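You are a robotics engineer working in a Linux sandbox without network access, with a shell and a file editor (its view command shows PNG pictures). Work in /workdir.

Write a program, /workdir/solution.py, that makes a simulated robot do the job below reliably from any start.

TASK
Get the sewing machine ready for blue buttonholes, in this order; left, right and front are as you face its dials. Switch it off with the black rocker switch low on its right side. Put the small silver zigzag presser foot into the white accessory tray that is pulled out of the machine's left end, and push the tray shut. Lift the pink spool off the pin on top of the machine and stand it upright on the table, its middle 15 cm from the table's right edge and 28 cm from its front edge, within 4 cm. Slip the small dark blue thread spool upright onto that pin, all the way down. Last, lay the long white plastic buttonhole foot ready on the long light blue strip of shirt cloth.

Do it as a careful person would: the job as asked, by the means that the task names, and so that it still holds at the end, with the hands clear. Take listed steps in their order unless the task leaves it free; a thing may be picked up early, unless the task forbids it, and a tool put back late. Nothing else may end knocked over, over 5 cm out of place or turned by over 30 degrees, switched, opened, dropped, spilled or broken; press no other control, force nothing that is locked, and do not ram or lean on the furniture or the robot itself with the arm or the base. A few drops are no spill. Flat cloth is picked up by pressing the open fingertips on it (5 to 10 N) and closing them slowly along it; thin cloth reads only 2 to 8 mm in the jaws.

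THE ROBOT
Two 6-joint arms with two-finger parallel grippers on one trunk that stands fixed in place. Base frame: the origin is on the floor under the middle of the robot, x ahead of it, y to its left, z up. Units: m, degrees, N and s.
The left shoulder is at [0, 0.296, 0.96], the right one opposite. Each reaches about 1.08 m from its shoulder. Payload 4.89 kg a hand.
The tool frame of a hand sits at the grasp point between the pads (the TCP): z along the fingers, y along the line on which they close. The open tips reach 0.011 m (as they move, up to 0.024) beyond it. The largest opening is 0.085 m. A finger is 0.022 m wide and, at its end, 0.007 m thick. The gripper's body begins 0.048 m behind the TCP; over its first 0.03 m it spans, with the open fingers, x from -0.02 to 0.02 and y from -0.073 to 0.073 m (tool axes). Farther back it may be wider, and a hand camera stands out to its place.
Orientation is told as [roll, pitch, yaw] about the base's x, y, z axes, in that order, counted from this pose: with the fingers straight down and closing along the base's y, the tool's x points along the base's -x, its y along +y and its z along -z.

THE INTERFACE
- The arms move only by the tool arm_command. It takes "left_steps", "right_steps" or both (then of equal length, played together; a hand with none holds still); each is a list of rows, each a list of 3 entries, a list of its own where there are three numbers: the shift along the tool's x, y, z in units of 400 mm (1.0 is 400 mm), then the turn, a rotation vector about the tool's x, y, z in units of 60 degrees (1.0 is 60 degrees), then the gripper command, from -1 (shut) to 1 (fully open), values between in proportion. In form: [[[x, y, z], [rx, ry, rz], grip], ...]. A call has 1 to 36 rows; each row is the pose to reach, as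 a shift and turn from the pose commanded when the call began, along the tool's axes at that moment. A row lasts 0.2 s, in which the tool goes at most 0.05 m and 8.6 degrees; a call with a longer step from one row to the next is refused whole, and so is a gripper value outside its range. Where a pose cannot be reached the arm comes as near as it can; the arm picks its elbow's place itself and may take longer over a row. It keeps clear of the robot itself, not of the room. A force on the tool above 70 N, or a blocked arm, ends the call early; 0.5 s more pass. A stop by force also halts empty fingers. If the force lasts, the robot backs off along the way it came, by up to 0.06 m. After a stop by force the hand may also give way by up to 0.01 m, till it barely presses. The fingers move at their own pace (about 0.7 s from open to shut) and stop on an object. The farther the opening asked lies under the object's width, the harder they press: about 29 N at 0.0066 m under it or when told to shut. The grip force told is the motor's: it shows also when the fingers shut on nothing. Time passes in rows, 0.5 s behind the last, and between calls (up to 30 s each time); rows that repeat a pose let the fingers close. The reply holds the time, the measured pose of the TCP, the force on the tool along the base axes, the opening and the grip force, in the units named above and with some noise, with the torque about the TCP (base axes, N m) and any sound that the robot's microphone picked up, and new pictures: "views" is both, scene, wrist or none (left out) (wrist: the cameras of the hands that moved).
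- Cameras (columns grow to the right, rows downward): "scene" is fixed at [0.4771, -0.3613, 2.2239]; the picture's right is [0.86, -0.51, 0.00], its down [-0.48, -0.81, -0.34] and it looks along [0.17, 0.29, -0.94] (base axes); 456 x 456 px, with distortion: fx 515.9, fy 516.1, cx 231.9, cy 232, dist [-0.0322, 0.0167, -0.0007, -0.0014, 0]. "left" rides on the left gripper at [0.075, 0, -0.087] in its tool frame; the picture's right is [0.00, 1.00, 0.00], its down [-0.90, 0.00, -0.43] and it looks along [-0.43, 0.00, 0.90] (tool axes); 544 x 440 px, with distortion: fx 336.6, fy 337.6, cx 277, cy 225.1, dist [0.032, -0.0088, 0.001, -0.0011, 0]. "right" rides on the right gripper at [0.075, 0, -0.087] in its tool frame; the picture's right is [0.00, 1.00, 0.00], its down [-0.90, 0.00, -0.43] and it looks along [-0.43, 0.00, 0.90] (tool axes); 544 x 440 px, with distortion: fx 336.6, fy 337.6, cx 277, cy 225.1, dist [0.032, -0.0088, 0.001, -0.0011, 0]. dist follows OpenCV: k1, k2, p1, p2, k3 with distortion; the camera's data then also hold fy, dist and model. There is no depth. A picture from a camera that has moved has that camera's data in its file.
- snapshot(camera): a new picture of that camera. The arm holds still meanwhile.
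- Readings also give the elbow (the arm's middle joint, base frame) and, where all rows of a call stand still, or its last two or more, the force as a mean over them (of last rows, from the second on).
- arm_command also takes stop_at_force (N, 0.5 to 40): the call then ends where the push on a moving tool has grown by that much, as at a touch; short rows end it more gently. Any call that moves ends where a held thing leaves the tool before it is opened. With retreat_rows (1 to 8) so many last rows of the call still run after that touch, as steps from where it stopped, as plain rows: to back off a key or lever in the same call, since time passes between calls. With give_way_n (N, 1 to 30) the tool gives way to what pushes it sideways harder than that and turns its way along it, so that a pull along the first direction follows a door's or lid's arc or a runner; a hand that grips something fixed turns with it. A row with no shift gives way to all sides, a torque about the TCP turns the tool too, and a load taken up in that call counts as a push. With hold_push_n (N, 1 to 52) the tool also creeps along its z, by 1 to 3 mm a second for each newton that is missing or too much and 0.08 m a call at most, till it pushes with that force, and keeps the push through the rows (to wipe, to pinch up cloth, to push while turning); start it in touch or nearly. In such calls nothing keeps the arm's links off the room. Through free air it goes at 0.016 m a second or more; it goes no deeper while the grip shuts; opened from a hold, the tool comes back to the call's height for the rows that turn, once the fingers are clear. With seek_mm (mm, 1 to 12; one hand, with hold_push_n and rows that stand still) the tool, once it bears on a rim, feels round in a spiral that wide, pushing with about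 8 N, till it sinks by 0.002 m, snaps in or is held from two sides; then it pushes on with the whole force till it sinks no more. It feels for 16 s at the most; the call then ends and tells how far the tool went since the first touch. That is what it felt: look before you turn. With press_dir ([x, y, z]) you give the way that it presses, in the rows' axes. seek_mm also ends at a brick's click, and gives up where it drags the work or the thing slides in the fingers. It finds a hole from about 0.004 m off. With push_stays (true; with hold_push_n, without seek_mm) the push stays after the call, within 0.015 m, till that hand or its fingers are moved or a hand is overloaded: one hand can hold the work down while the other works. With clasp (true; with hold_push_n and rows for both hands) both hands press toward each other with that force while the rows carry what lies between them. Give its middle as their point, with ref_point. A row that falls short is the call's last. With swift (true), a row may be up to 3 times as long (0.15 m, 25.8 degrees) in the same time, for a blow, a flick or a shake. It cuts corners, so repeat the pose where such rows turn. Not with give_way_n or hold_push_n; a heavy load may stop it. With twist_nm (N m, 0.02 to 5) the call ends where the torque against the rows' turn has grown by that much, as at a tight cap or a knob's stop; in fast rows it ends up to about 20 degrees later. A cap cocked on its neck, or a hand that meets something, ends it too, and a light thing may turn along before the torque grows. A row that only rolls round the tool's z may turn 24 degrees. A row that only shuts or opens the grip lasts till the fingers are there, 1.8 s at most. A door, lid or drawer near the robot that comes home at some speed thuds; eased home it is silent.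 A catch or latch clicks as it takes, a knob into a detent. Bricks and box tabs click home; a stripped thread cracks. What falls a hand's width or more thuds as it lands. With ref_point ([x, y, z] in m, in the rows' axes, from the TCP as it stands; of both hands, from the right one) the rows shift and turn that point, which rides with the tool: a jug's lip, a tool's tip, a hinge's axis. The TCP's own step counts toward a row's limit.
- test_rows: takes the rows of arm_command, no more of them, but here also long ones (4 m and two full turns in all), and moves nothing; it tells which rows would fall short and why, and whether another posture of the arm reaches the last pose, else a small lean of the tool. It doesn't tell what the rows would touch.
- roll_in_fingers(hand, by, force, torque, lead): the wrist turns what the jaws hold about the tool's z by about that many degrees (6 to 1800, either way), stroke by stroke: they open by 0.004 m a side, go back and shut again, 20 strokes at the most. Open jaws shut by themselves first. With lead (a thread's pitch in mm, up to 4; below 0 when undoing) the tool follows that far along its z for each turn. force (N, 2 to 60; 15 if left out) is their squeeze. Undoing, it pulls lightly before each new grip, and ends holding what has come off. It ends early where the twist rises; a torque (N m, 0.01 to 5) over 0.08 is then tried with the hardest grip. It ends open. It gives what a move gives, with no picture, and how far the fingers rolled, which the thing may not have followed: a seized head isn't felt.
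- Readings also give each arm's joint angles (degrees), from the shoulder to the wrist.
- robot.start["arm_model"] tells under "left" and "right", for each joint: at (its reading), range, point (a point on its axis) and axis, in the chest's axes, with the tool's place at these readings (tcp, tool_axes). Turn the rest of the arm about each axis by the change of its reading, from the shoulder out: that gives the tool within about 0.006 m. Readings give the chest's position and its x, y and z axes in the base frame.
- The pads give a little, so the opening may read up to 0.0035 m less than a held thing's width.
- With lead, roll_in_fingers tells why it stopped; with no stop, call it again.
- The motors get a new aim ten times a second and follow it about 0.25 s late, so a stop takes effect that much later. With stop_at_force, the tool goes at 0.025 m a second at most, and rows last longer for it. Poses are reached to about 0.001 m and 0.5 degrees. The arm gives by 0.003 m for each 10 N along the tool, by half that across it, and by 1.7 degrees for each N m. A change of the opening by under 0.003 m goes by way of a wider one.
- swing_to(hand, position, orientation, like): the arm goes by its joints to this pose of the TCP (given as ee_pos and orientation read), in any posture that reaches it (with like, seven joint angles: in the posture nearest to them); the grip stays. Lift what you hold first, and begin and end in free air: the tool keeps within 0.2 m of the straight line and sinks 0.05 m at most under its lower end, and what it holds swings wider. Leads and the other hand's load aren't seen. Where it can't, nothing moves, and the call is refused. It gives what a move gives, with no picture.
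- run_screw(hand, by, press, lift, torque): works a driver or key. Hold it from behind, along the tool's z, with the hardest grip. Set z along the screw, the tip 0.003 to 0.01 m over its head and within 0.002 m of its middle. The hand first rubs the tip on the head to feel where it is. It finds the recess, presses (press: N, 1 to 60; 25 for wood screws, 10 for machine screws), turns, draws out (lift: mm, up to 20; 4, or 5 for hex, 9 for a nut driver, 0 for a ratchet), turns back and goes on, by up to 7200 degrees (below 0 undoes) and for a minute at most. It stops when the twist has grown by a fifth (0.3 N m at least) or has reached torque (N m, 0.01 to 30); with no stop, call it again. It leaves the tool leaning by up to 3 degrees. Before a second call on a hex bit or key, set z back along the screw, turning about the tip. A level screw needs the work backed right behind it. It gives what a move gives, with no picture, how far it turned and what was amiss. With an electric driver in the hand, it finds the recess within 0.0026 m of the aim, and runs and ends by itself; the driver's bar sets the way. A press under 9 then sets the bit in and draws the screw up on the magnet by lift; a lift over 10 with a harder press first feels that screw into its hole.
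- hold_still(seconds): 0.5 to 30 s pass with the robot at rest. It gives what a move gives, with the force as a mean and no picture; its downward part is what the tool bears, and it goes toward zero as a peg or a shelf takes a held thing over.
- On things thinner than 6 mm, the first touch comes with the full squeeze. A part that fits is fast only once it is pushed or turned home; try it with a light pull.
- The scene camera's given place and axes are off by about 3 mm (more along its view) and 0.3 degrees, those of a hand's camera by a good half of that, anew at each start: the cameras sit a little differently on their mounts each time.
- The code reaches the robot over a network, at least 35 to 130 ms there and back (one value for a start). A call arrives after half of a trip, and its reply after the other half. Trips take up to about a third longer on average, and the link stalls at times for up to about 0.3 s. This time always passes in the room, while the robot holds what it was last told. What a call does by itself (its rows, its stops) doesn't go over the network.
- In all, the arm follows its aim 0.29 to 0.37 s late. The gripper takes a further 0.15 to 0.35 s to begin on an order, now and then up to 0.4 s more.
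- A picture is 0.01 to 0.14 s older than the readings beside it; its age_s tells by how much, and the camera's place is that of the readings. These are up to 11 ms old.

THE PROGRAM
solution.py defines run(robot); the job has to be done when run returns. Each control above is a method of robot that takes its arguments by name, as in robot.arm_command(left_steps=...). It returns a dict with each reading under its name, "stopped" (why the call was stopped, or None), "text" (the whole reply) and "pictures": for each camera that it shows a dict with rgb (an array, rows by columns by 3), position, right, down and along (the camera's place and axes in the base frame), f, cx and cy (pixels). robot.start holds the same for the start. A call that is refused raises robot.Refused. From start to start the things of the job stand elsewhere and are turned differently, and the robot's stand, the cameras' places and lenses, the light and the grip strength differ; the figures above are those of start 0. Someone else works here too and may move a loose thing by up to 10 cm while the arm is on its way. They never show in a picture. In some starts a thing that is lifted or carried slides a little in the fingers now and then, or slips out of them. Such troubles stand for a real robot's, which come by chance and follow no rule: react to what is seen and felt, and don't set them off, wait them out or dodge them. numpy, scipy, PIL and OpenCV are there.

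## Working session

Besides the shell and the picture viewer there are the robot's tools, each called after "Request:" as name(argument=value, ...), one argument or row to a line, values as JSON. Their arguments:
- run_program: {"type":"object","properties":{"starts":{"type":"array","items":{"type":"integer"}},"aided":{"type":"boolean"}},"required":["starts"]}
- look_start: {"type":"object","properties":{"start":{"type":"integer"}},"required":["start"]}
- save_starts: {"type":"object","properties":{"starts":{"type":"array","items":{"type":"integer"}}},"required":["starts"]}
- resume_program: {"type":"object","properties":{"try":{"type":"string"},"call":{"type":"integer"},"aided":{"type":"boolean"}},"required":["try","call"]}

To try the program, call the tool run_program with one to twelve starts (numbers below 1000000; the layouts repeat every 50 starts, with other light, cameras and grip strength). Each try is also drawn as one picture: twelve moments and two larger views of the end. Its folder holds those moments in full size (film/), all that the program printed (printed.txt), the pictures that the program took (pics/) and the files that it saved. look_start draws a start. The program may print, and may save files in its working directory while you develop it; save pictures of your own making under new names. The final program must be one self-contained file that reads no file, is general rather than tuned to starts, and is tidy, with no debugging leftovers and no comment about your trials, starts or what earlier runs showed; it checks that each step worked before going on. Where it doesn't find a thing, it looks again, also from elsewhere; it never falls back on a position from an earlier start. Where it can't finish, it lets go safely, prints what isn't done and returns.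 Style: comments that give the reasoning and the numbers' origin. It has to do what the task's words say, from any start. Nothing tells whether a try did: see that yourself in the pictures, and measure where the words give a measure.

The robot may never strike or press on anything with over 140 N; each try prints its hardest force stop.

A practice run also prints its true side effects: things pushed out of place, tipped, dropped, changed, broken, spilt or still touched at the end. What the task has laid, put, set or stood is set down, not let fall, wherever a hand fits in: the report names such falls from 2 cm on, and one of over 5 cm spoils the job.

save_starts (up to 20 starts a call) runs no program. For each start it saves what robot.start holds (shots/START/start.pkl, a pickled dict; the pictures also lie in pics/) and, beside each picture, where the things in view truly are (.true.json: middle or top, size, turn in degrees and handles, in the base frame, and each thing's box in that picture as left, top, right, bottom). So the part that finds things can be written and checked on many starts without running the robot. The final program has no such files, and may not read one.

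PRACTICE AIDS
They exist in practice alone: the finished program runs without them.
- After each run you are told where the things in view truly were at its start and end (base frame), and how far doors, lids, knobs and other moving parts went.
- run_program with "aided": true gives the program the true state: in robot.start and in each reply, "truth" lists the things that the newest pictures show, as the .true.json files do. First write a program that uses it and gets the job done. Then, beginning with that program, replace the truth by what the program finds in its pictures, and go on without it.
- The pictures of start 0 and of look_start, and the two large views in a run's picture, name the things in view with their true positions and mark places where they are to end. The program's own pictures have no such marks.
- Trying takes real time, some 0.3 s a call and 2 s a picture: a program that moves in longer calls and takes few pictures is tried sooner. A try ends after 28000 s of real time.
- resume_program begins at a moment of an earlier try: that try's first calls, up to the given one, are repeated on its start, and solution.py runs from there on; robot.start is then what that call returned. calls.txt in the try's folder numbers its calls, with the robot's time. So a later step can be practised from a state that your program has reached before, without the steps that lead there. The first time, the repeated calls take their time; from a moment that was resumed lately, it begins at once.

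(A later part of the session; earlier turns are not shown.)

```bash
cd /workdir; ls; wc -l src/*; cat src/00_head.py src/30_hand.py
```

```text
aided.py
calib.pkl
calib_test.py
dev.py
e0.py
e1.py
e10.py
e2.py
e3.py
e4.py
e5.py
e6.py
e7.py
e8.py
e9.py
ev.sh
geo.py
kin.py
learn.py
mk.sh
mont.py
pics
reach.py
rep.py
rocker.pkl
runlog.py
runs
sets.py
setup.py
short.sh
shots
solution.py
spy.py
src
src_bak_0200
src_bak_0340
start0
t1.py
t10.py
t11.py
t12.py
t13.py
t13b.py
t14.py
t15.py
t16.py
t17.py
t18.py
t2.py
t20.py
t21.py
t22.py
t23.py
t24.py
t25.py
t26.py
t27.py
t28.py
t29.py
t3.py
t4.py
t5.py
t6.py
t7.py
t8.py
t9.py
tab.py
toes.pkl
truth.py
v
zz.py
zz2.py
zz3.py
zz4.py
   122 src/00_head.py
   154 src/10_picture.py
   120 src/20_arm.py
    86 src/25_room.py
   316 src/30_hand.py
   134 src/40_machine.py
    57 src/42_parts.py
   159 src/44_spools.py
   216 src/45_things.py
   788 src/50_job.py
  2152 total
"""Get the sewing machine ready for blue buttonholes.

Lengths are in metres and angles in degrees. Sizes of the machine and of its parts were measured
on them; where anything stands is found anew in the pictures.
"""
import itertools
import math
from collections import namedtuple

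import cv2
import numpy as np
from scipy.ndimage import gaussian_filter1d, grey_closing, map_coordinates
from scipy.optimize import least_squares
from scipy.spatial.transform import Rotation


class Trouble(Exception):
    """A step cannot be carried out or did not work."""


class Unreachable(Trouble):
    """No free way leads there; nothing has moved."""


class Slipped(Trouble):
    """What a hand held has left it."""

    def __init__(self, name, place):
        super().__init__(f"the {name} slipped out of the fingers")
        self.name, self.place = name, place


# ---------------------------------------------------------------------------------------------
# Geometry
# ---------------------------------------------------------------------------------------------

UP = np.array([0.0, 0.0, 1.0])
FINGERS_DOWN = np.diag([-1.0, 1.0, -1.0])   # the tool's axes at orientation [0, 0, 0]


def vec(*values):
    return np.array(values, float)


def unit(v):
    return v / np.linalg.norm(v, axis=-1, keepdims=True)


def heading(azimuth):
    """The level unit vector at this angle from the base's x."""
    return vec(math.cos(math.radians(azimuth)), math.sin(math.radians(azimuth)), 0)


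def azimuth_of(v):
    return math.degrees(math.atan2(v[1], v[0]))


def turn(axis, angle):
    """The rotation matrix about the axis 'x', 'y' or 'z'."""
    c, s = math.cos(math.radians(angle)), math.sin(math.radians(angle))
    return np.array({"x": [[1, 0, 0], [0, c, -s], [0, s, c]],
                     "y": [[c, 0, s], [0, 1, 0], [-s, 0, c]],
                     "z": [[c, -s, 0], [s, c, 0], [0, 0, 1]]}[axis], float)


def spin(rotation_vector):
    return Rotation.from_rotvec(rotation_vector, degrees=True).as_matrix()


def rotation_vector(matrix):
    return Rotation.from_matrix(matrix).as_rotvec(degrees=True)


def tool_axes(tilt, azimuth, roll=0):
    """Fingers lifted by `tilt` from straight down toward `azimuth`. They close along a level
    line, with the camera below them at roll 0 and above them at roll 180."""
    return turn("z", azimuth) @ turn("y", -tilt) @ FINGERS_DOWN @ turn("z", roll)


class Pose(namedtuple("Pose", "p R")):
    """A frame: its origin, and its axes as the columns of R."""

    def __call__(self, local):
        return np.asarray(local, float) @ self.R.T + self.p

    def local(self, points):
        return (np.asarray(points, float) - self.p) @ self.R

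    def shifted(self, shift):
        return Pose(self.p + shift, self.R)

    def raised(self, height):
        return self.shifted(height * UP)

    def backed(self, distance):
        return self.shifted(-distance * self.R[:, 2])

    def __matmul__(self, inner):
        return Pose(self(inner.p), self.R @ inner.R)

    def inverse(self):
        return Pose(-self.p @ self.R, self.R.T)

    @property
    def yaw(self):
        return azimuth_of(self.R[:, 0])


def level_pose(x, y, z, yaw):
    return Pose(vec(x, y, z), turn("z", yaw))


def grid(xs, ys, z=0.0):
    """Points at one height, indexed by x and y."""
    return np.stack(np.broadcast_arrays(np.asarray(xs, float)[:, None], np.asarray(ys, float), z), axis=-1)


def putting(tool_point, place, axes):
    """The tool pose with these axes that brings a point riding with the tool to `place`."""
    return Pose(place - axes @ tool_point, axes)


# ---------------------------------------------------------------------------------------------
# Moving a hand
# ---------------------------------------------------------------------------------------------

MAX_ROWS, MAX_TURN = 36, 140      # for one call; the turn stays well under a half one
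ROW_SHIFT, ROW_TURN = 0.04, 7.0   # a little under the 0.05 m and 8.6 degrees that a row may have
FEEL_SHIFT = 0.0015               # a stop acts 0.3 s late: rows this short overshoot by about 2 mm
TRAVEL_GAP = 0.025
NO_LOAD = np.zeros((0, 4))
CRUISE_Z = TABLE_Z + SPOOL_HEIGHT + 0.006   # nothing loose on the table is taller

# The hand camera in the tool's frame, as the robot's data give it.
CAMERA_MOUNT = Pose(vec(0.075, 0, -0.0875), turn("y", -25.55) @ turn("z", 90))


def between(a, b, share):
    return Pose(a.p + share * (b.p - a.p), spin(share * rotation_vector(b.R @ a.R.T)) @ a.R)


def angle_between(a, b):
    return np.linalg.norm(rotation_vector(b.R @ a.R.T))


def rows_between(a, b):
    return max(np.linalg.norm(b.p - a.p) / ROW_SHIFT, angle_between(a, b) / ROW_TURN)


def eased(length):
    """Shares of a way that is `length` full rows long, with a gentle start and end."""
    count = math.ceil(length) + (2 if length > 1.5 else 1)
    speed = np.minimum(np.minimum(np.arange(count) + 0.7, np.arange(count)[::-1] + 0.7), 2.0)
    return np.cumsum(speed) / speed.sum()


def hide_fingers(picture, opening):
    """Each finger shows as its pad and, below that in the picture, its links."""
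    tip, half = tip_length(opening), opening / 2
    pad = [(x, half + y, tip + z) for x in (-0.012, 0.012)
           for y, z in ((-0.0005, 0.0005), (0.007, 0.0005), (-0.0005, -0.039), (0.012, -0.025), (0.018, -0.039))]
    links = [(x, half + y, tip + z) for x in (-0.015, 0.02)
             for y, z in ((0.001, -0.039), (0.031, -0.044), (0.05, -0.075), (0, -0.075))]
    for part, side in itertools.product((pad, links), (np.eye(3), MIRROR)):
        picture.hide(part @ side, CAMERA_MOUNT @ picture.mount_error)


class Hand:
    def __init__(self, robot, side, room):
        self.robot, self.side, self.room = robot, side, room
        self.arm = Arm(robot.start, side)
        self.other = None
        self.grip = 1.0
        self.holding = None            # the name of what it holds,
        self.held = None               # that thing's frame in the tool's,
        self.load = NO_LOAD            # and balls round it
        self.clicked = False           # whether a click was heard in the last move
        self.mount_error = None
        self.open_view = self.developed(robot.start, WIDEST)   # tells what the open fingers hide
        self.read(robot.start)
        self.aim = self.pose           # the pose last commanded, from which the next rows count

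    def read(self, reply):
        turned = Rotation.from_euler("xyz", reply[self.side + "_orientation"], degrees=True)
        self.pose = Pose(np.array(reply[self.side + "_ee_pos"], float), turned.as_matrix() @ FINGERS_DOWN)
        self.angles = np.delete(np.array(reply[self.side + "_joint angles"], float), 2)
        self.opening = reply[self.side + "_opening"]
        self.force = np.array(reply[self.side + "_contact_force"], float)

    def hold(self, name, held=None):
        self.holding, self.held = name, held
        self.load = thing_balls(name, held) if name else NO_LOAD

    # ----- what is free -----

    def balls(self, angles, opening):
        """The balls of the pads (with the load), of the rest of the hand and of the links."""
        pose, links = self.arm.chain(angles)
        pads, rest = gripper_balls(opening)
        pads = np.vstack([pads, self.load])
        return np.c_[pose(pads[:, :3]), pads[:, 3]], np.c_[pose(rest[:, :3]), rest[:, 3]], links

    def gap_at(self, angles, opening=None, ignore=(), cruising=False):
        pads, rest, links = self.balls(angles, self.opening if opening is None else opening)
        balls = np.vstack([pads, rest, links])
        # The upper arm (the links' first five balls) is always near the robot's own plate.
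        gaps = [self.room.gap(pads, np.vstack([rest, links]), ignore),
                box_gaps(np.vstack([pads, rest, links[5:]]), ROBOT_BOXES, BASE).min(),
                ball_gaps(np.vstack([pads, rest]), links[:10]).min()]
        if "other arm" not in ignore:
            gaps.append(ball_gaps(balls, np.vstack(self.other.balls(self.other.angles, WIDEST))).min() - 0.02)
        if cruising:
            gaps.append(np.min(balls[:, 2] - balls[:, 3]) - CRUISE_Z + TRAVEL_GAP)
        return min(gaps)

    def gap(self, poses, opening=None, ignore=()):
        """The least gap over these poses; -1 if one is out of reach."""
        joints = [self.arm.joints(pose) for pose in poses]
        if any(j is None for j in joints) or np.abs(np.diff(joints, axis=0)).max(initial=0) > 90:
            return -1.0
        return min(self.gap_at(j, opening, ignore) for j in joints)

    def is_free(self, stations, need):
        """Whether straight moves through these poses keep this gap. It is checked every centimetre."""
        way = [between(a, b, share) for a, b in zip(stations, stations[1:])
               for share in np.linspace(0, 1, 2 + int(4 * rows_between(a, b)))]
        return all(self.gap(pair) > need for pair in zip(way, way[1:]))

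    def effort(self, pose):
        """How far the joints have to turn to get there."""
        return np.abs((self.arm.joints(pose) - self.angles) * [2, 2, 1.5, 1, 1, 0.5]).sum()

    # ----- moves -----

    def rows(self, poses):
        rows, last = [], np.zeros(3)
        for pose in poses:
            turned = rotation_vector(self.aim.R.T @ pose.R)
            # Past half a turn the rotation vector has to grow on, not jump to the opposite way round.
            last = turned - 360 * unit(turned) if np.linalg.norm(turned - last) > 180 else turned
            rows.append([(self.aim.local(pose.p) / 0.4).tolist(), (last / 60).tolist(), self.grip])
        return {self.side + "_steps": rows}

    def play(self, poses, **options):
        """Go through the poses, one a row. Gives why the robot stopped early, or None."""
        self.clicked = False
        while poses:
            count = min([MAX_ROWS] + [k + 1 for k, pose in enumerate(poses) if angle_between(self.aim, pose) > MAX_TURN])
            part, poses = poses[:count], poses[count:]
            reply = self.robot.arm_command(**self.rows(part), **options)
            self.read(reply)
            short = np.linalg.norm(self.pose.p - part[-1].p) > 0.012
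            stopped = reply["stopped"] or ("short of its aim" if short else None)
            # The tool rests up to 2 mm off its aim, differently each time. So the aim is reckoned on
            # and only drawn a little toward the reading, unless a stop has changed it.
            self.aim = between(part[-1], self.pose, 1 if stopped else 0.25)
            self.clicked |= "heard: click" in reply["text"]
            lost = "left the tool" in (stopped or "")
            if self.holding and (lost or self.opening < 0.002):
                name = self.holding
                self.hold(None)
                raise Slipped(name, self.pose.p)
            if lost:   # late news of a slip that the opening has told already: go on from the nearest row
                poses = part[np.argmin([rows_between(self.aim, pose) for pose in part]):] + poses
            elif stopped:
                return stopped
        return None

    def free_move(self, poses):
        stopped = self.play(poses)
        if stopped or np.linalg.norm(self.force) > 20:
            raise Trouble(f"the {self.side} arm met something ({stopped or 'it feels a push'})")

    def line(self, target):
        """Go straight to a pose through free air."""
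        self.free_move([between(self.aim, target, share) for share in eased(rows_between(self.aim, target))])

    def settle(self, target, within):
        """Go to a pose and take out what is left of the error. The next move keeps the correction."""
        self.line(target)
        for _ in range(4):
            self.aim = between(self.aim, self.pose, 0.7)
            if np.linalg.norm(target.p - self.pose.p) < within:
                break
            self.line(target)

    def feel(self, target, force, row_shift=FEEL_SHIFT):
        """Go slowly toward a pose. Tells whether a touch of this force ended the move."""
        count = max(2, math.ceil(np.linalg.norm(target.p - self.aim.p) / row_shift))
        stopped = self.play([between(self.aim, target, (k + 1) / count) for k in range(count)], stop_at_force=force)
        if stopped and "as much as was asked" not in stopped:
            raise Trouble(f"the {self.side} arm met something ({stopped})")
        return stopped is not None

    def seek_down(self):
        """Bear down lightly, feel round for a hole and sink into it."""
        self.play([self.aim] * 3, hold_push_n=4, seek_mm=5, press_dir=(self.aim.R.T @ -UP).tolist())
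        self.aim = self.pose

    def open_to(self, opening):
        grip = float(np.clip(2 * opening / WIDEST - 1, -1, 1))
        if grip != self.grip:
            self.grip = grip
            if self.play([self.aim]):   # a stop halts the fingers on their way
                self.play([self.aim])

    def let_go(self, opening):
        self.hold(None)
        self.open_to(opening)

    def route(self, goal):
        """Joint angles from here to `goal` between which straight joint moves are free."""
        here = self.arm.joints(self.aim, spare=0)
        here = self.angles if here is None else here
        there = self.arm.joints(goal)
        if there is None:
            raise Unreachable(f"the {self.side} arm cannot reach there")
        ends = [self.gap_at(j, cruising=True) for j in (here, there)]

        def free(a, b):
            for j in np.linspace(a, b, math.ceil(np.abs(b - a).max() / 2.5) + 2):
                # Close to a tight end the way can only be as wide as it is there.
                need = min([TRAVEL_GAP] + [gap - 0.003 + 0.0005 * np.abs(j - end).max()
                                           for gap, end in zip(ends, (here, there))])
                if self.gap_at(j, cruising=True) < need:
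                    return False
            return True

        def lifted(pose, other):
            """Stations over a pose: straight up, drawn toward the robot, or level with the other end."""
            home = unit((self.arm.shoulder @ self.arm.mirror - pose.p) * [1, 1, 0])
            shifts = [up * UP + back * home for back in (0, 0.1, 0.2) for up in (0, 0.05, 0.12, 0.22) if up or back]
            shifts += [(other.p[2] - pose.p[2] + up) * UP for up in (0, 0.05) if other.p[2] > pose.p[2]]
            return [j for j in (self.arm.joints(pose.shifted(s)) for s in shifts) if j is not None]

        outs = [here] + [j for j in lifted(self.pose, goal) if free(here, j)]
        ins = [there] + [j for j in lifted(goal, self.pose) if free(j, there)]
        ways = sorted((np.array([here, a, b, there]) for a in outs for b in ins),
                      key=lambda way: np.linalg.norm(np.diff(way, axis=0), axis=1).sum())
        for way in ways:
            if free(way[1], way[2]):
                return way
        raise Unreachable(f"no free way for the {self.side} arm")

    def travel(self, goal):
        """Go to a pose by a free way. It is laid out in joint angles, so that no joint meets its limit."""
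        way = self.route(goal)
        fine = np.vstack([np.linspace(a, b, math.ceil(np.abs(b - a).max()) + 1, endpoint=False)
                          for a, b in zip(way, way[1:])] + [way[-1]])
        poses = [self.arm.chain(j)[0] for j in fine]
        rows = np.cumsum([0] + [max(rows_between(a, b), np.abs(step).max() / 9, 1e-9)
                                for a, b, step in zip(poses, poses[1:], np.diff(fine, axis=0))])
        at = eased(rows[-1]) * rows[-1]
        poses = [self.arm.chain(j)[0] for j in np.column_stack([np.interp(at, rows, c) for c in fine.T])]
        if "fall short" in self.robot.test_rows(**self.rows(poses[::math.ceil(len(poses) / MAX_ROWS)]))["text"]:
            raise Unreachable(f"the {self.side} arm cannot follow the way")
        self.free_move(poses)

    def carry_low(self, goals):
        """Go to one of the goals, and give its index. If there is a free way close over the table, straight
        or with one bend, take that: what slips from so low comes to no harm."""
        bends = [np.zeros(3)] + [r * heading(a) for r in (0.05, 0.1) for a in range(0, 360, 45)]
        for bend, (index, goal), early in itertools.product(bends, enumerate(goals), (0.5, 0.0, 1.0)):
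            # The hand turns the way round that its first and last joints allow.
            rough = (self.arm.joints(goal) - self.angles) @ vec(1, 0, 0, 0, 0, -1) * np.linalg.det(self.arm.mirror)
            turned = rough + (azimuth_of(goal.R[:, 1]) - azimuth_of(self.aim.R[:, 1]) - rough + 180) % 360 - 180
            middle = Pose((self.aim.p + goal.p) / 2 + bend, turn("z", early * turned) @ self.aim.R)
            if self.is_free([self.aim, middle, goal], np.clip(min(self.gap([self.aim]), self.gap([goal])) - 0.002, 0, 0.008)):
                self.line(middle)
                self.line(goal)
                return index
        self.carry_high(goals[0].raised(CRUISE_Z - TABLE_Z))
        self.line(goals[0])
        return 0

    def carry_high(self, goal):
        """Lift the load over all that lies on the table, and go to a pose by any free way."""
        above = self.aim.raised(CRUISE_Z - TABLE_Z)
        if self.gap([above]) > 0:
            self.line(above)
        self.travel(goal)

    def hoist(self, ways, goal):
        """Carry the load low to the foot of one of the ways, and along that to the goal."""
        if ways:
            for pose in ways[self.carry_low([way[0] for way in ways])][1:]:
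                self.line(pose)
        else:
            self.carry_high(goal)

    def park(self):
        """Wait high up, in front of the own shoulder and turned a little outward."""
        for pan in (-20, -8, 5):
            angles = vec(pan, -20, 95, 75, 90, pan)
            if self.gap_at(angles, ignore=("other arm",)) > 0.05:
                break
        if np.abs(angles - self.angles).max() > 3:
            self.travel(self.arm.chain(angles)[0])

    # ----- the camera -----

    def developed(self, reply, opening):
        picture = Picture(reply["pictures"][self.side], self.mount_error)
        hide_fingers(picture, opening)
        return picture

    def picture(self):
        """A new picture. The first that shows the open fingers clearly also tells how the camera sits."""
        reply = self.robot.snapshot(camera=self.side)
        if self.mount_error is None and self.opening > WIDEST - 0.002:
            self.mount_error = find_mount_error(Picture(reply["pictures"][self.side]))
        return self.developed(reply, self.opening)

    def viewpoint(self, points, distance, toward):
        """A free pose that shows the points, above the fingers in the picture if it can be, from
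        about the direction `toward`."""
        options = []
        for tilt, azimuth, roll, off in itertools.product(range(-20, 81, 10), range(-90, 91, 15), (0, 180), (14, 22)):
            axes = tool_axes(tilt, azimuth, roll)
            sight = turn("y", -off)[:, 2]
            error = math.degrees(math.acos(np.clip(-axes @ sight @ toward, -1, 1)))
            pose = putting(CAMERA_MOUNT.p + distance * sight, points.mean(axis=0), axes)
            if error < 30 and self.arm.joints(pose, spare=0.015) is not None:
                camera = pose @ CAMERA_MOUNT
                shown = self.open_view.shows(points, camera) & self.room.in_sight(camera.p, points)
                # A degree off the direction weighs as much as 15 degrees of joint travel or 1 % hidden.
                options.append((15 * error + self.effort(pose) - 1500 * shown.mean(), len(options), pose))
        for _, _, pose in sorted(options):
            if self.gap_at(self.arm.joints(pose), WIDEST, cruising=True) > TRAVEL_GAP:
                return pose
        raise Unreachable(f"the {self.side} hand finds no place to look from")

    def look(self, points, distance, toward=UP):
        self.open_to(WIDEST)
        self.travel(self.viewpoint(np.reshape(points, (-1, 3)), distance, toward))
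        return self.picture()
```

```bash
cd /workdir; cat src/50_job.py
```

```text
# ---------------------------------------------------------------------------------------------
# The job
# ---------------------------------------------------------------------------------------------

TRIES = 6                      # for each step
HOVER = 0.07                   # the last look at a foot is taken from this far above the grip
LOW = 0.018                    # things are carried this high over the table, clear of the feet and the bobbin
TOUCH = 2.5                    # N, about four times the force reading's noise
PINK_PLACE = vec(0.28, 0.15, TABLE_Z)   # in the table's frame, as the task gives it

# A foot is taken from straight above, across its width: (width, places along it with the best first).
# On the zigzag foot the pads have to cover the upturned toes: held by its flat sole alone, it rolls
# over. On the buttonhole foot they keep off the tabs.
FOOT_GRIPS = {ZIGZAG: (0.016, [0.005]), BUTTONHOLE: (0.0208, [0.011, 0.025, 0.04, -0.0425])}
FOOT_PLAY = 0.014              # the fingers open by this much more than a foot's width
SPOOL_WIDTH, SPOOL_PLAY = 0.028, 0.018   # the opening on the thread; this much more leaves 8 mm beside each flange
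SPOOL_OPENING = SPOOL_WIDTH + SPOOL_PLAY
SPOOL_TILTS = (52, 56, 60)
FALLEN_TILTS = (58, 64, 70, 75)   # flatter than that, the hand's body would meet the table
SEARCH_PLACES = ((0.27, 0.3), (0.27, 0.12), (0.1, 0.2), (0.15, 0.45), (0.38, 0.48), (0.58, 0.5), (0.2, 0.7))


def spool_grip(spool, azimuth, tilt):
    """A spool is taken above its middle with slanted fingers. The steeper they are, the better they
    clear what lies on the table; from a tilt of 50 degrees on, the camera sees both the top and the
    lower end of the spool, and the flatter they are, the farther the arm reaches at the pin."""
    return putting(vec(0, 0, 0.01), spool.p + 0.036 * UP, tool_axes(tilt, azimuth, 180))


def before(grip):
    """Where the hand waits above a spool's grip."""
    return grip.raised(0.06).backed(0.03)


def over_ground(grip, width, ground):
    """The grip, drawn back as far as it takes for the pads to stay 1.5 mm over this height."""
    pads = np.vstack([gripper_balls(opening)[0] for opening in (width, width + SPOOL_PLAY)])
    low = np.min(grip(pads[:, :3])[:, 2] - 1.4 * pads[:, 3]) - ground - 0.0015   # their corners stand out of the balls
    return grip.backed(min(low, 0) / grip.R[2, 2])


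def lean(frame):
    return math.degrees(math.acos(np.clip(frame.R[2, 2], -1, 1)))


def upright(hand, place, share=1.0):
    """The tool pose that brings the held spool's underside to `place` and takes its lean out."""
    spool = hand.pose @ hand.held
    axis = unit(np.cross(spool.R[:, 2], UP) + 1e-12)
    return putting(hand.held.p, place, spin(share * lean(spool) * axis) @ hand.pose.R)


def ring(middle, radius):
    return middle + rim(radius, 0, range(0, 360, 30))[:, 0]


def distance(a, b):
    return np.linalg.norm((a - b)[:2])


def best(options, score, least=-math.inf):
    """The option with the highest score, if that is over `least`; else None."""
    scores = [score(option) for option in options]
    return options[np.argmax(scores)] if len(scores) and max(scores) > least else None


class Job:
    def __init__(self, robot):
        self.room = Room()
        self.left, self.right = Hand(robot, "left", self.room), Hand(robot, "right", self.room)
        self.left.other, self.right.other = self.right, self.left
        self.on_table = {ZIGZAG, BUTTONHOLE, BLUE, CLOTH}
        self.seen = {}          # the frames of loose things, where they were last seen
        self.fallen = set()     # the things that have slipped and have not been taken up again
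        self.empty_tray = None  # what look_at_tray gave before the zigzag foot was fetched
        self.spool_hand = None  # the hand that serves the pin,
        self.spool_tilt = None  # and the tilt of its fingers there

    def use(self, hand):
        hand.other.park()
        return hand

    def free_ways(self, hand, routes, goal):
        """The free ones of these routes for the held thing, as tool poses that end with the goal. A route's
        places are in the machine's frame."""
        ways = [[putting(hand.held.p, self.room.machine(place), goal.R) for place in route] + [goal] for route in routes]
        return [way for way in ways if hand.is_free(way, min(0.005, hand.gap([goal]) - 0.001))]

    # ----- looking -----

    def note(self, picture):
        """Take down where the picture shows the loose things, and give these."""
        things = TableView(picture, self.room, self.on_table).things
        for name, frame in things.items():
            self.place(name, frame)
        return things

    def place(self, name, frame):
        self.seen[name] = frame
        if name != CLOTH:
            self.room.things[name] = thing_balls(name, frame)

    def find(self, hand, name):
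        """Look for a thing where it was last seen, and then all over the table, with either hand."""
        reach, far = (0.13, 0.42) if name == CLOTH else (0.07, 0.3)
        places = [self.seen[name].p] if name in self.seen else []
        places += [self.room.table([x, y, TABLE_Z]) for x, y in SEARCH_PLACES]
        # A spool's thread shows only in a slanted view, and the lamp's glare moves with the view.
        slants = [unit(vec(-0.5, 0, 1)), UP] if name in THREAD_RADIUS else [UP, unit(vec(-0.5, 0, 1))]
        for place, slant in [(places[0], slant) for slant in slants] + [(p, s) for s in slants for p in places[1:]]:
            for looker in (hand, hand.other):
                try:
                    things = self.note(self.use(looker).look(ring(place, reach), far, self.room.machine.R @ slant))
                except Unreachable:
                    continue
                if name in things:
                    self.use(hand)
                    return things[name]
                break
        raise Trouble(f"the {name} is nowhere to be seen on the table")

    def survey(self):
        """Find the machine, the table's edges and what lies about."""
        room, pictures = self.room, []
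        # Nothing is known yet, so the hands stay at their start height, far over the table.
        for azimuth in (0, 30, -30):
            for hand, y in ((self.left, 0.28), (self.right, -0.24)):
                hand.travel(Pose(vec(0.45, y, 1.28), tool_axes(35, azimuth)))
                pictures.append(hand.picture())
            room.machine = find_machine(pictures[-2:])
            if room.machine is not None:
                break
        else:
            raise Trouble("the sewing machine is nowhere to be seen")
        hand = self.use(self.right)
        close = hand.look(room.machine(PANEL_EDGES[::6, 0]), 0.38, room.machine.R @ unit(vec(-1, 0, 1)))
        room.machine = fit_machine([close], room.machine, [8, 5, 3, 2]) or room.machine
        pictures = []
        corner = room.machine(grid(np.linspace(-0.55, -0.15, 5), np.linspace(-0.11, 0.25, 5), TABLE_Z))
        for far, slant in ((0.5, (0, -0.2)), (0.46, (0.1, 0.25)), (0.56, (-0.2, 0)), (0.42, (0.2, -0.3))):
            pictures.append(hand.look(corner, far, room.machine.R @ unit(vec(*slant, 1))))
            room.table = find_table(pictures, room.machine) if len(pictures) > 1 else None
            if room.table is not None:
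                break
        else:
            raise Trouble("the table's edges are not to be seen")
        for picture in pictures:
            self.note(picture)

    # ----- the switch -----

    def switch_off(self):
        """Press the rocker's O with one corner of the shut fingers, which leaves the I half free."""
        hand, machine = self.use(self.right), self.room.machine
        corner, inward = vec(-FINGER_HALF_WIDTH, FINGER_THICKNESS, tip_length(0)), machine.R[:, 1]
        press = best([putting(corner, machine(SWITCH_OFF), machine.R @ tool_axes(45, azimuth)) for azimuth in (50, 60, 70)],
                     lambda pose: min(0.004, hand.gap([pose.backed(0.05), pose.backed(0.012)], 0)), 0)
        if press is None:
            raise Trouble("the switch is out of reach")
        hand.open_to(WIDEST)
        hand.travel(press.backed(0.08))
        rocker = find_rocker(hand.picture(), machine)
        if rocker is None:
            rocker = find_rocker(hand.look(machine(SWITCH_OFF - [0, 0.03, 0]), 0.2, machine.R @ unit(vec(-1, -1, 0.7))), machine)
            hand.travel(press.backed(0.08))
        if rocker is None:
            raise Trouble("the switch is not to be seen")
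        mark, on = rocker
        if on:
            press = putting(corner, mark - 0.001 * machine.R[:, 0] - 0.003 * UP, press.R)   # low, for leverage
            hand.open_to(0)
            hand.settle(press.shifted(-0.012 * inward), 0.0012)
            hand.feel(press.shifted(0.008 * inward), 8, 0.001)   # it rocks over at about 4 N, after 3 mm
            clicked = hand.clicked
            hand.line(press.shifted(-0.02 * inward))
            hand.line(press.backed(0.08))
            hand.open_to(WIDEST)
            rocker = find_rocker(hand.picture(), machine)
            if rocker[1] if rocker else not clicked:
                raise Trouble("the switch has not rocked over")

    # ----- the feet -----

    def foot_grip(self, hand, name, foot):
        """The best free pose for taking a foot, with the open tips on the table; or None."""
        width, places = FOOT_GRIPS[name]
        tips = vec(0, 0, tip_length(width + FOOT_PLAY))
        # With the zigzag foot's heel on the camera's side, the fingers stay off the tray's high front cover.
        options = [(putting(tips, foot([along, 0, 0]), tool_axes(0, foot.yaw + flip)), rank + 10 * (name == ZIGZAG and flip > 0))
                   for rank, along in enumerate(places) for flip in (0, 180)]

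        def score(option):
            pose, rank = option
            gap = min(hand.gap([pose, pose.raised(0.035)], width + FOOT_PLAY, (name, "other arm")),
                      hand.gap([pose.raised(HOVER)], WIDEST, (name, "other arm")))
            return -1 if gap < 0.002 else 1 + min(gap, 0.008) - 0.001 * rank - 1e-6 * hand.effort(pose)

        option = best(options, score, 0)
        return option and option[0]

    def drag_clear(self, hand, name, foot):
        """Draw a foot out with a fingertip on its back, to where there is room for the hand."""
        spot = foot([0.025 if name == BUTTONHOLE else 0, 0, 0.006])
        # Steep fingers press best; flat ones reach a foot that lies against the machine.
        presses = [putting(vec(0.008, 0, tip_length(0)), spot, tool_axes(20, azimuth)) for azimuth in (0, -30, 30, -60, 60)]
        presses += [putting(vec(-0.01, 0, tip_length(0)), spot - back * heading(azimuth), tool_axes(68, azimuth, 180))
                    for back in (0, 0.004) for azimuth in (0, -30, 30, -60, 60)]
        for length, azimuth in itertools.product((0.03, 0.05, 0.08), (180, 150, -150, 120, -120, 90, -90, 60, -60, 0)):
            shift = length * self.room.machine.R @ heading(azimuth)
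            way = [share * shift for share in np.linspace(0, 1, round(length / 0.005) + 1)]
            gaps = [self.room.gap(foot_balls(foot.shifted(step), name), NO_LOAD, (name,)) for step in way]
            if min(gaps) < min(gaps[0] - 0.001, 0.005) or gaps[-1] < 0.02 or not self.foot_grip(hand, name, foot.shifted(shift)):
                continue
            press = best(presses, lambda pose: min(0.01, hand.gap([pose.backed(0.09), pose, pose.shifted(shift)], 0, (name,))), 0.002)
            if press is not None:
                break
        else:
            raise Trouble(f"there is no room to take the {name}")
        hand.travel(press.backed(0.09))
        seen = self.note(hand.picture()).get(name)
        if seen is None or distance(seen.p, foot.p) > 0.004:
            return
        hand.open_to(0)
        hand.line(press.raised(0.01))
        hand.feel(press.raised(-0.008), TOUCH, 0.001)
        pressed = hand.aim.raised(-0.001)   # the arm's give makes about 3 N of this millimetre
        hand.free_move([pressed.shifted(step) for step in way])
        hand.line(hand.aim.backed(0.09))
        self.place(name, foot.shifted(shift))

    def take_foot(self, hand, name):
        """Grip a foot, with the tips on the table."""
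        width, foot = FOOT_GRIPS[name][0], None
        for _ in range(2 * TRIES):
            foot = foot or self.find(hand, name)
            grip = self.foot_grip(hand, name, foot)
            if grip is None:
                self.drag_clear(hand, name, foot)
                foot = None
                continue
            # It may have been moved meanwhile: go on only if it is seen again from right above it.
            hand.travel(grip.raised(HOVER))
            foot = self.note(hand.picture()).get(name)
            aimed, grip = grip, foot and self.foot_grip(hand, name, foot)
            if grip and distance(grip.p, aimed.p) < 0.015 and angle_between(grip, aimed) < 20:
                break
        else:
            raise Trouble(f"the {name} is not where it was seen")
        hand.open_to(width + FOOT_PLAY)
        hand.settle(grip.raised(0.015), 0.0012)
        if not hand.feel(grip.raised(-0.008), TOUCH) or hand.pose.p[2] > grip.p[2] + 0.003:
            raise Trouble(f"the fingertips did not come down beside the {name}")
        # The tips stay on the table, as the zigzag foot's sole is only 2 mm thick. A light grip
        # first lets the foot turn into line.
        hand.open_to(width - 0.004)
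        hand.open_to(0)
        if not 0.4 * width < hand.opening < width + 0.003:
            raise Trouble(f"the fingers missed the {name}")
        hand.hold(name, grip.inverse() @ foot)
        self.room.things.pop(name)

    def lay_foot(self, hand, end):
        """From close above it, bring the tool down to `end` and leave the held foot there."""
        name, foot = hand.holding, end @ hand.held
        hand.feel(end.raised(-0.008), TOUCH)
        if hand.pose.p[2] > end.p[2] + 0.004:   # one end hangs down: let the table turn it level
            hand.feel(end.raised(-0.008), 2 * TOUCH)
        hand.line(hand.aim.raised(0.001))
        hand.let_go(FOOT_GRIPS[name][0] + FOOT_PLAY)
        hand.line(end.raised(HOVER))
        self.place(name, foot)

    def look_at_tray(self):
        """A picture from above the tray, the place it was taken from, and where it shows the tray's end."""
        hand, machine = self.use(self.left), self.room.machine
        end = TRAY_SHUT_Y + self.room.tray_out
        points = machine(grid(np.linspace(-0.08, 0.02, 4), np.linspace(max(end - 0.12, 0.25), end + 0.02, 5), TRAY_TOP_Z + 0.003))
        for far, slant in ((0.19, (0, 0)), (0.25, (-0.15, 0.1)), (0.3, (-0.3, 0.2))):
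            picture = hand.look(points, far, machine.R @ unit(vec(*slant, 1)))
            tray = find_tray(picture, machine)
            if tray is not None:
                self.room.tray_out = tray[1]
                return picture, hand.aim, machine.shifted(machine.R @ vec(tray[0], tray[1] - TRAY_TRAVEL, 0))
< truncated lines 284-495 >
...       place, grip = self.standing_place(hand)
        if lean(hand.aim @ hand.held) > 45:
            hand.carry_high(grip.raised(HOVER))
        else:
            hand.carry_low([grip.raised(LOW)])
        self.measure_held(hand)
        ends = (upright(hand, place, share) for share in (1, 0.7, 0.4, 0))
        end = next((end for end in ends if hand.gap([end, before(end)], SPOOL_OPENING) > 0.002), grip)
        hand.line(end.raised(0.012))
        if not hand.feel(end.raised(-0.016), TOUCH):
            raise Trouble(f"the {name} did not meet the table")
        hand.let_go(SPOOL_OPENING)
        hand.line(before(hand.aim))
        hand.open_to(WIDEST)
        self.on_table.add(name)
        self.place(name, level_pose(*place, 0))
        return self.note(hand.picture()).get(name) or self.find(hand, name)

    def grip_from_above(self, name, spool, grips, width):
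        """Take a spool with the hand and the grip that have most room. Gives the hand, or None if none is free."""
        opening = width + SPOOL_PLAY

        def score(option):
            hand, (rank, grip) = option
            gap = hand.gap([grip, grip.backed(0.04), grip.backed(0.08)], opening, (name, "other arm"))
            return -1 if gap < 0.002 else 1 + min(gap, 0.008) - 0.0005 * rank - 1e-6 * hand.effort(grip)

        option = best(list(itertools.product((self.left, self.right), grips)), score, 0)
        if option is None:
            return None
        hand, grip = self.use(option[0]), option[1][1]
        hand.open_to(WIDEST)
        hand.travel(grip.backed(0.08))
        picture = hand.picture()
        seen = fit_lying_spool(picture, spool, name) if lean(spool) > 45 else seek_flange(picture, spool, 0.005)
        shift = seen and (seen(SPOOL_MIDDLE) - spool(SPOOL_MIDDLE)) * [1, 1, 0]
        if seen is None or np.linalg.norm(shift) > 0.008 or abs(seen.R[:, 2] @ spool.R[:, 2]) < 0.97:
            raise Trouble(f"the {name} is not where it was seen")
        hand.open_to(opening)
        hand.line(grip.shifted(shift).backed(0.045))
        if hand.feel(grip.shifted(shift), TOUCH, 0.004):
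            raise Trouble(f"the fingers did not come down round the {name}")
        self.shut_on_spool(hand, name, grip.inverse() @ spool, width)
        return hand

    def label_up(self, name, spool):
        """A lying spool's frame with its z toward the end that bears the label, which is its top."""
        for end in sorted((spool, end_for_end(spool)), key=lambda end: end.R[0, 2]):   # the one facing the robot first
            for hand in (self.left, self.right) if end.R[1, 2] > 0 else (self.right, self.left):
                try:
                    picture = self.use(hand).look(end(ring(SPOOL_HEIGHT * UP, SPOOL_RADIUS)), 0.19, unit(end.R[:, 2] + UP))
                except Unreachable:
                    continue
                contrast = label_contrast(picture, end)
                if contrast is not None:   # the print reads 0.14 to 0.28, the bare end 0.08 at most
                    return end if contrast > 0.11 else end_for_end(end)
        return spool

    def stand_up(self, name, spool):
        """Stand a spool that has fallen over. The hand takes it slanted along its axis, the way it would
        take it if the table were a wall."""
        for _ in range(2):
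            spool = self.label_up(name, spool)
            # The fingertips stay 2 mm over the table, or pass over a foot that lies alongside.
            grips = [(rank + 4 * (up > 0.005), (spool @ spool_grip(BASE, 0, tilt)).raised(up))
                     for rank, tilt in enumerate(FALLEN_TILTS) for up in (0.0045, 0.011)]
            hand = self.grip_from_above(name, spool, grips, SPOOL_WIDTH)
            if hand is not None:
                hand.line(hand.aim.raised(LOW))
                return self.stand_spool(hand)
            spool = self.shift_spool(name, spool)
        raise Trouble(f"there is no room to stand the {name} up")

    def shift_spool(self, name, spool):
        """Take a spool from above, as it stands or lies, to where there is room round it."""
        if lean(spool) < 45:
            point, choices = spool.p + 0.04 * UP, [(range(0, 360, 20), SPOOL_WIDTH, [0])]
        else:   # across it, where need be off its middle, or else by its ends
            along = azimuth_of(spool.R[:, 2])
            point, choices = spool(SPOOL_MIDDLE), [((along, along + 180), SPOOL_WIDTH, [0, -0.015, 0.015]),
                                                   ((along - 90, along + 90), SPOOL_HEIGHT, [0, -0.006, 0.006])]
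        for azimuths, width, offsets in choices:
            grips = []
            for azimuth, off, tilt, cant in itertools.product(azimuths, offsets, (0, -15, 15, -35, 35, -55), (0, -12, 12)):
                grip = putting(vec(0, 0, 0.012), point + off * heading(azimuth), tool_axes(tilt, azimuth) @ turn("x", cant))
                grips.append(((abs(tilt) + abs(cant)) / 10 + 200 * abs(off), over_ground(grip, width, ground_under(spool))))
            hand = self.grip_from_above(name, spool, grips, width)
            if hand is not None:
                break
        else:
            raise Trouble(f"there is no room to take the {name}")
        hand.line(hand.aim.raised(LOW))
        self.lay_aside(hand)
        return self.find(hand, name)

    def lay_aside(self, hand):
        """Set a spool that is held from above down on a spare place; a lying one with its top toward the robot."""
        name, spool = hand.holding, hand.aim @ hand.held
        height, turned = (SPOOL_RADIUS, 180 - azimuth_of(spool.R[:, 2])) if lean(spool) > 45 else (SPOOL_HEIGHT / 2, 0)
        for place, off in ((place, off) for place in self.spare_places(spool.p) for off in (0, 45, -45, 90, -90, 180)):
            end = putting(hand.held(SPOOL_MIDDLE), place + height * UP, turn("z", turned + off) @ hand.aim.R)
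            if hand.gap([end, end.backed(0.08)], hand.opening + SPOOL_PLAY) > 0.005:
                break
        else:
            raise Trouble(f"there is no room to set the {name} down")
        hand.carry_low([end.raised(LOW)])
        hand.feel(end.raised(-0.012), TOUCH)
        spool = hand.pose @ hand.held
        hand.let_go(hand.opening + SPOOL_PLAY)
        hand.line(hand.aim.backed(0.08))
        self.place(name, spool)

    def spool_on_pin(self, hand, grip):
        """The name and frame of the spool that shows on the pin, looking from above its grip."""
        hand.open_to(WIDEST)
        hand.travel(before(grip))
        for pose in (before(grip), before(grip).backed(0.03)):
            hand.line(pose)
            picture = hand.picture()
            spool = seek_flange(picture, self.room.machine.raised(PIN_SEAT_Z), 0.005)
            name = spool and spool_name(picture, spool)
            if name:
                self.room.pin_radius = SPOOL_RADIUS
                return name, spool
        self.room.pin_radius = PIN_RADIUS
        return None, None

    def take_off_machine(self, hand, name):
        """A spool that has slipped may have come down on the machine's top. Take it from there to the table."""
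        machine = self.room.machine
        top = machine(grid(np.linspace(*TOP_X, 4), np.linspace(*TOP_Y, 8), PIN_SEAT_Z + SPOOL_RADIUS))
        for side in (0, -0.6) if name in self.fallen else ():
            spool = find_on_machine(hand.look(top, 0.28, machine.R @ unit(vec(-1, side, 1.2))), machine, name)
            if spool is not None:
                self.shift_spool(name, spool)
                break

    def lift_on_pin(self, hand, name, spool, grip, height):
        """Grip the spool that is on the pin, and draw it slowly straight up."""
        self.grip_spool(hand, name, spool, grip.shifted((spool.p - self.room.machine.p) * [1, 1, 0]))
        if hand.feel(hand.aim.raised(height), 10, 0.005):
            raise Trouble(f"the {name} sticks on the pin")

    def lower_on_pin(self, hand):
        for force in (4, 8):   # rubbing on the pin may end the first push early
            above = hand.pose(hand.held.p)[2] - PIN_SEAT_Z
            if above > 0.002:
                hand.feel(hand.aim.raised(-above - 0.007), force, 0.002)
        hand.let_go(SPOOL_OPENING)
        hand.line(before(hand.aim))

    def pin_ways(self, hand, over):
        """Ways for the held spool from the table to the pose over the pin. A spool that falls tips over and
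        rolls. So they lead straight up, far from the table's edges, and then close over the machine's top."""
        routes = []
        for x, y in itertools.product((-0.145, -0.18), (0.14, 0.17, 0.1, 0.06)):
            beside = 0.045 * unit(vec(x, y))
            routes.append([(x, y, TABLE_Z + LOW), (x, y, PIN_SEAT_Z + 0.012), (*beside, PIN_SEAT_Z + 0.012), (*beside, PIN_TIP_Z + 0.009)])
        return self.free_ways(hand, routes, over)

    def stand_pink_spool(self):
        hand, grip = self.pin_grip()
        if BLUE not in self.seen:   # it stands close to the pink one's place
            self.find(hand, BLUE)
        name, spool = self.spool_on_pin(hand, grip)
        if name == PINK:
            self.lift_on_pin(hand, PINK, spool, grip, PIN_TIP_Z - PIN_SEAT_Z + 0.009)
            self.room.pin_radius = PIN_RADIUS
            for way in self.pin_ways(hand, hand.aim)[:1]:
                for pose in way[-2::-1]:
                    hand.line(pose)
            self.correct_pink_spool(self.stand_spool(hand))
        else:
            self.on_table.add(PINK)
            self.take_off_machine(hand, PINK)
            self.correct_pink_spool()

    def correct_pink_spool(self, spool=None):
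        """See that the pink spool stands on its place, and stand it there if it does not."""
        def placed():
            return lean(spool) < 45 and distance(spool.p, self.room.table(PINK_PLACE)) < 0.032

        hand = self.pin_grip()[0]
        spool = spool or self.find(hand, PINK)
        if lean(spool) > 45:
            spool = self.stand_up(PINK, spool)
        if PINK in self.fallen or not placed():
            self.take_spool(self.use(hand), PINK, spool)
            spool = self.stand_spool(hand)
        if not placed():
            raise Trouble("the pink spool does not stand on its place")

    def mount_blue_spool(self):
        hand, grip = self.pin_grip()
        name, spool = self.spool_on_pin(hand, grip)
        if name is None:
            self.take_off_machine(hand, BLUE)
            self.take_spool(self.use(hand), BLUE)
            over = grip.raised(PIN_TIP_Z - PIN_SEAT_Z + 0.009)
            hand.hoist(self.pin_ways(hand, over), over)
            self.find_pin(hand)
        elif name == BLUE:   # an earlier try has dropped it there or left it short: seat it by hand
            self.lift_on_pin(hand, BLUE, spool, grip, 0.02)
        if hand.holding:
            self.lower_on_pin(hand)
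            name, spool = self.spool_on_pin(hand, grip)
        if name != BLUE or spool.p[2] > PIN_SEAT_Z + 0.004:
            raise Trouble("the blue spool is not all the way down on the pin")
        self.on_table.remove(BLUE)

    def find_pin(self, hand):
        """Get the held spool's hole over the pin's tip. It has only 1.4 mm of play, and the spool can shift in
        the fingers. So it is measured there before each try, and the last millimetres are found by touch."""
        length = PIN_TIP_Z - PIN_SEAT_Z
        for _ in range(3):
            if not self.measure_held(hand):
                raise Trouble("the blue spool is not to be made out in the fingers")
            over = upright(hand, self.room.machine([0, 0, PIN_TIP_Z + 0.005]))
            if hand.gap([over, over.raised(-length)], ignore=("pin",)) < -0.005:
                raise Trouble("the blue spool has turned too far in the fingers")
            hand.settle(over, 0.001)
            if hand.feel(over.raised(-0.017), TOUCH, 0.001):
                hand.seek_down()
            if hand.pose(hand.held.p)[2] < PIN_TIP_Z - 0.007:
                return
            hand.line(over)
        raise Trouble("the blue spool does not find the pin")

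    # ----- when a step fails -----

    def rise(self, hand):
        """Take a hand that is among things up into free air."""
        if hand.gap_at(hand.angles, cruising=True) < TRAVEL_GAP:
            if not hand.holding and hand.grip == -1 and hand.opening > 0.002:
                hand.open_to(hand.opening + 0.008)
            hand.line(best([hand.aim.raised(up).backed(back) for up, back in ((0.07, 0), (0.05, 0.04), (0, 0.07), (0.03, 0))],
                           lambda pose: hand.gap([pose], ignore=("pin",))))

    def put_down(self, hand):
        name = hand.holding
        if name in BODY:   # back to where it lay
            end = self.seen[name] @ hand.held.inverse()
            hand.travel(end.raised(HOVER))
            self.lay_foot(hand, end)
        elif hand.held.R[0, 2] > 0.3 and hand.held.R[2, 2] < 0:   # its top is toward the camera, as in spool_grip
            self.stand_spool(hand)
        else:
            self.lay_aside(hand)

    def back_off(self):
        for hand in (self.left, self.right):
            self.rise(hand)
            if hand.holding:
                self.put_down(hand)

    def attempt(self, step):
        """Carry out a step. Each try begins with free hands and a new look at how things stand."""
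        for number in range(TRIES):
            try:
                if number:
                    self.back_off()
                return step()
            except Trouble as trouble:
                print(f"Trouble: {trouble}.")
                if isinstance(trouble, Slipped):   # the search for it begins under where it fell
                    self.seen[trouble.name] = level_pose(*trouble.place[:2], TABLE_Z, 0)
                    self.fallen.add(trouble.name)
                if number == TRIES - 1:
                    raise


def run(robot):
    job = Job(robot)
    steps = [(job.survey, "finding the machine and the table"),
             (job.switch_off, "switching the machine off"),
             (job.stow_zigzag_foot, "putting the zigzag foot into the tray"),
             (job.shut_tray, "shutting the tray"),
             (job.stand_pink_spool, "standing the pink spool on the table"),
             (job.mount_blue_spool, "slipping the blue spool onto the pin"),
             (job.lay_buttonhole_foot, "laying the buttonhole foot on the strip"),
             (job.correct_pink_spool, "seeing that the pink spool still stands on its place")]
    try:
        while steps:
            job.attempt(steps[0][0])
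            steps.pop(0)
    except (Trouble, robot.Refused) as trouble:
        print(f"Stopped: {trouble}. Not done: {'; '.join(what for _, what in steps)}.")
    else:
        print("All steps are done.")
    for move in (job.back_off, job.left.park, job.right.park):
        try:
            job.attempt(move)
        except (Trouble, robot.Refused) as trouble:
            print(f"A hand is not clear: {trouble}.")
```

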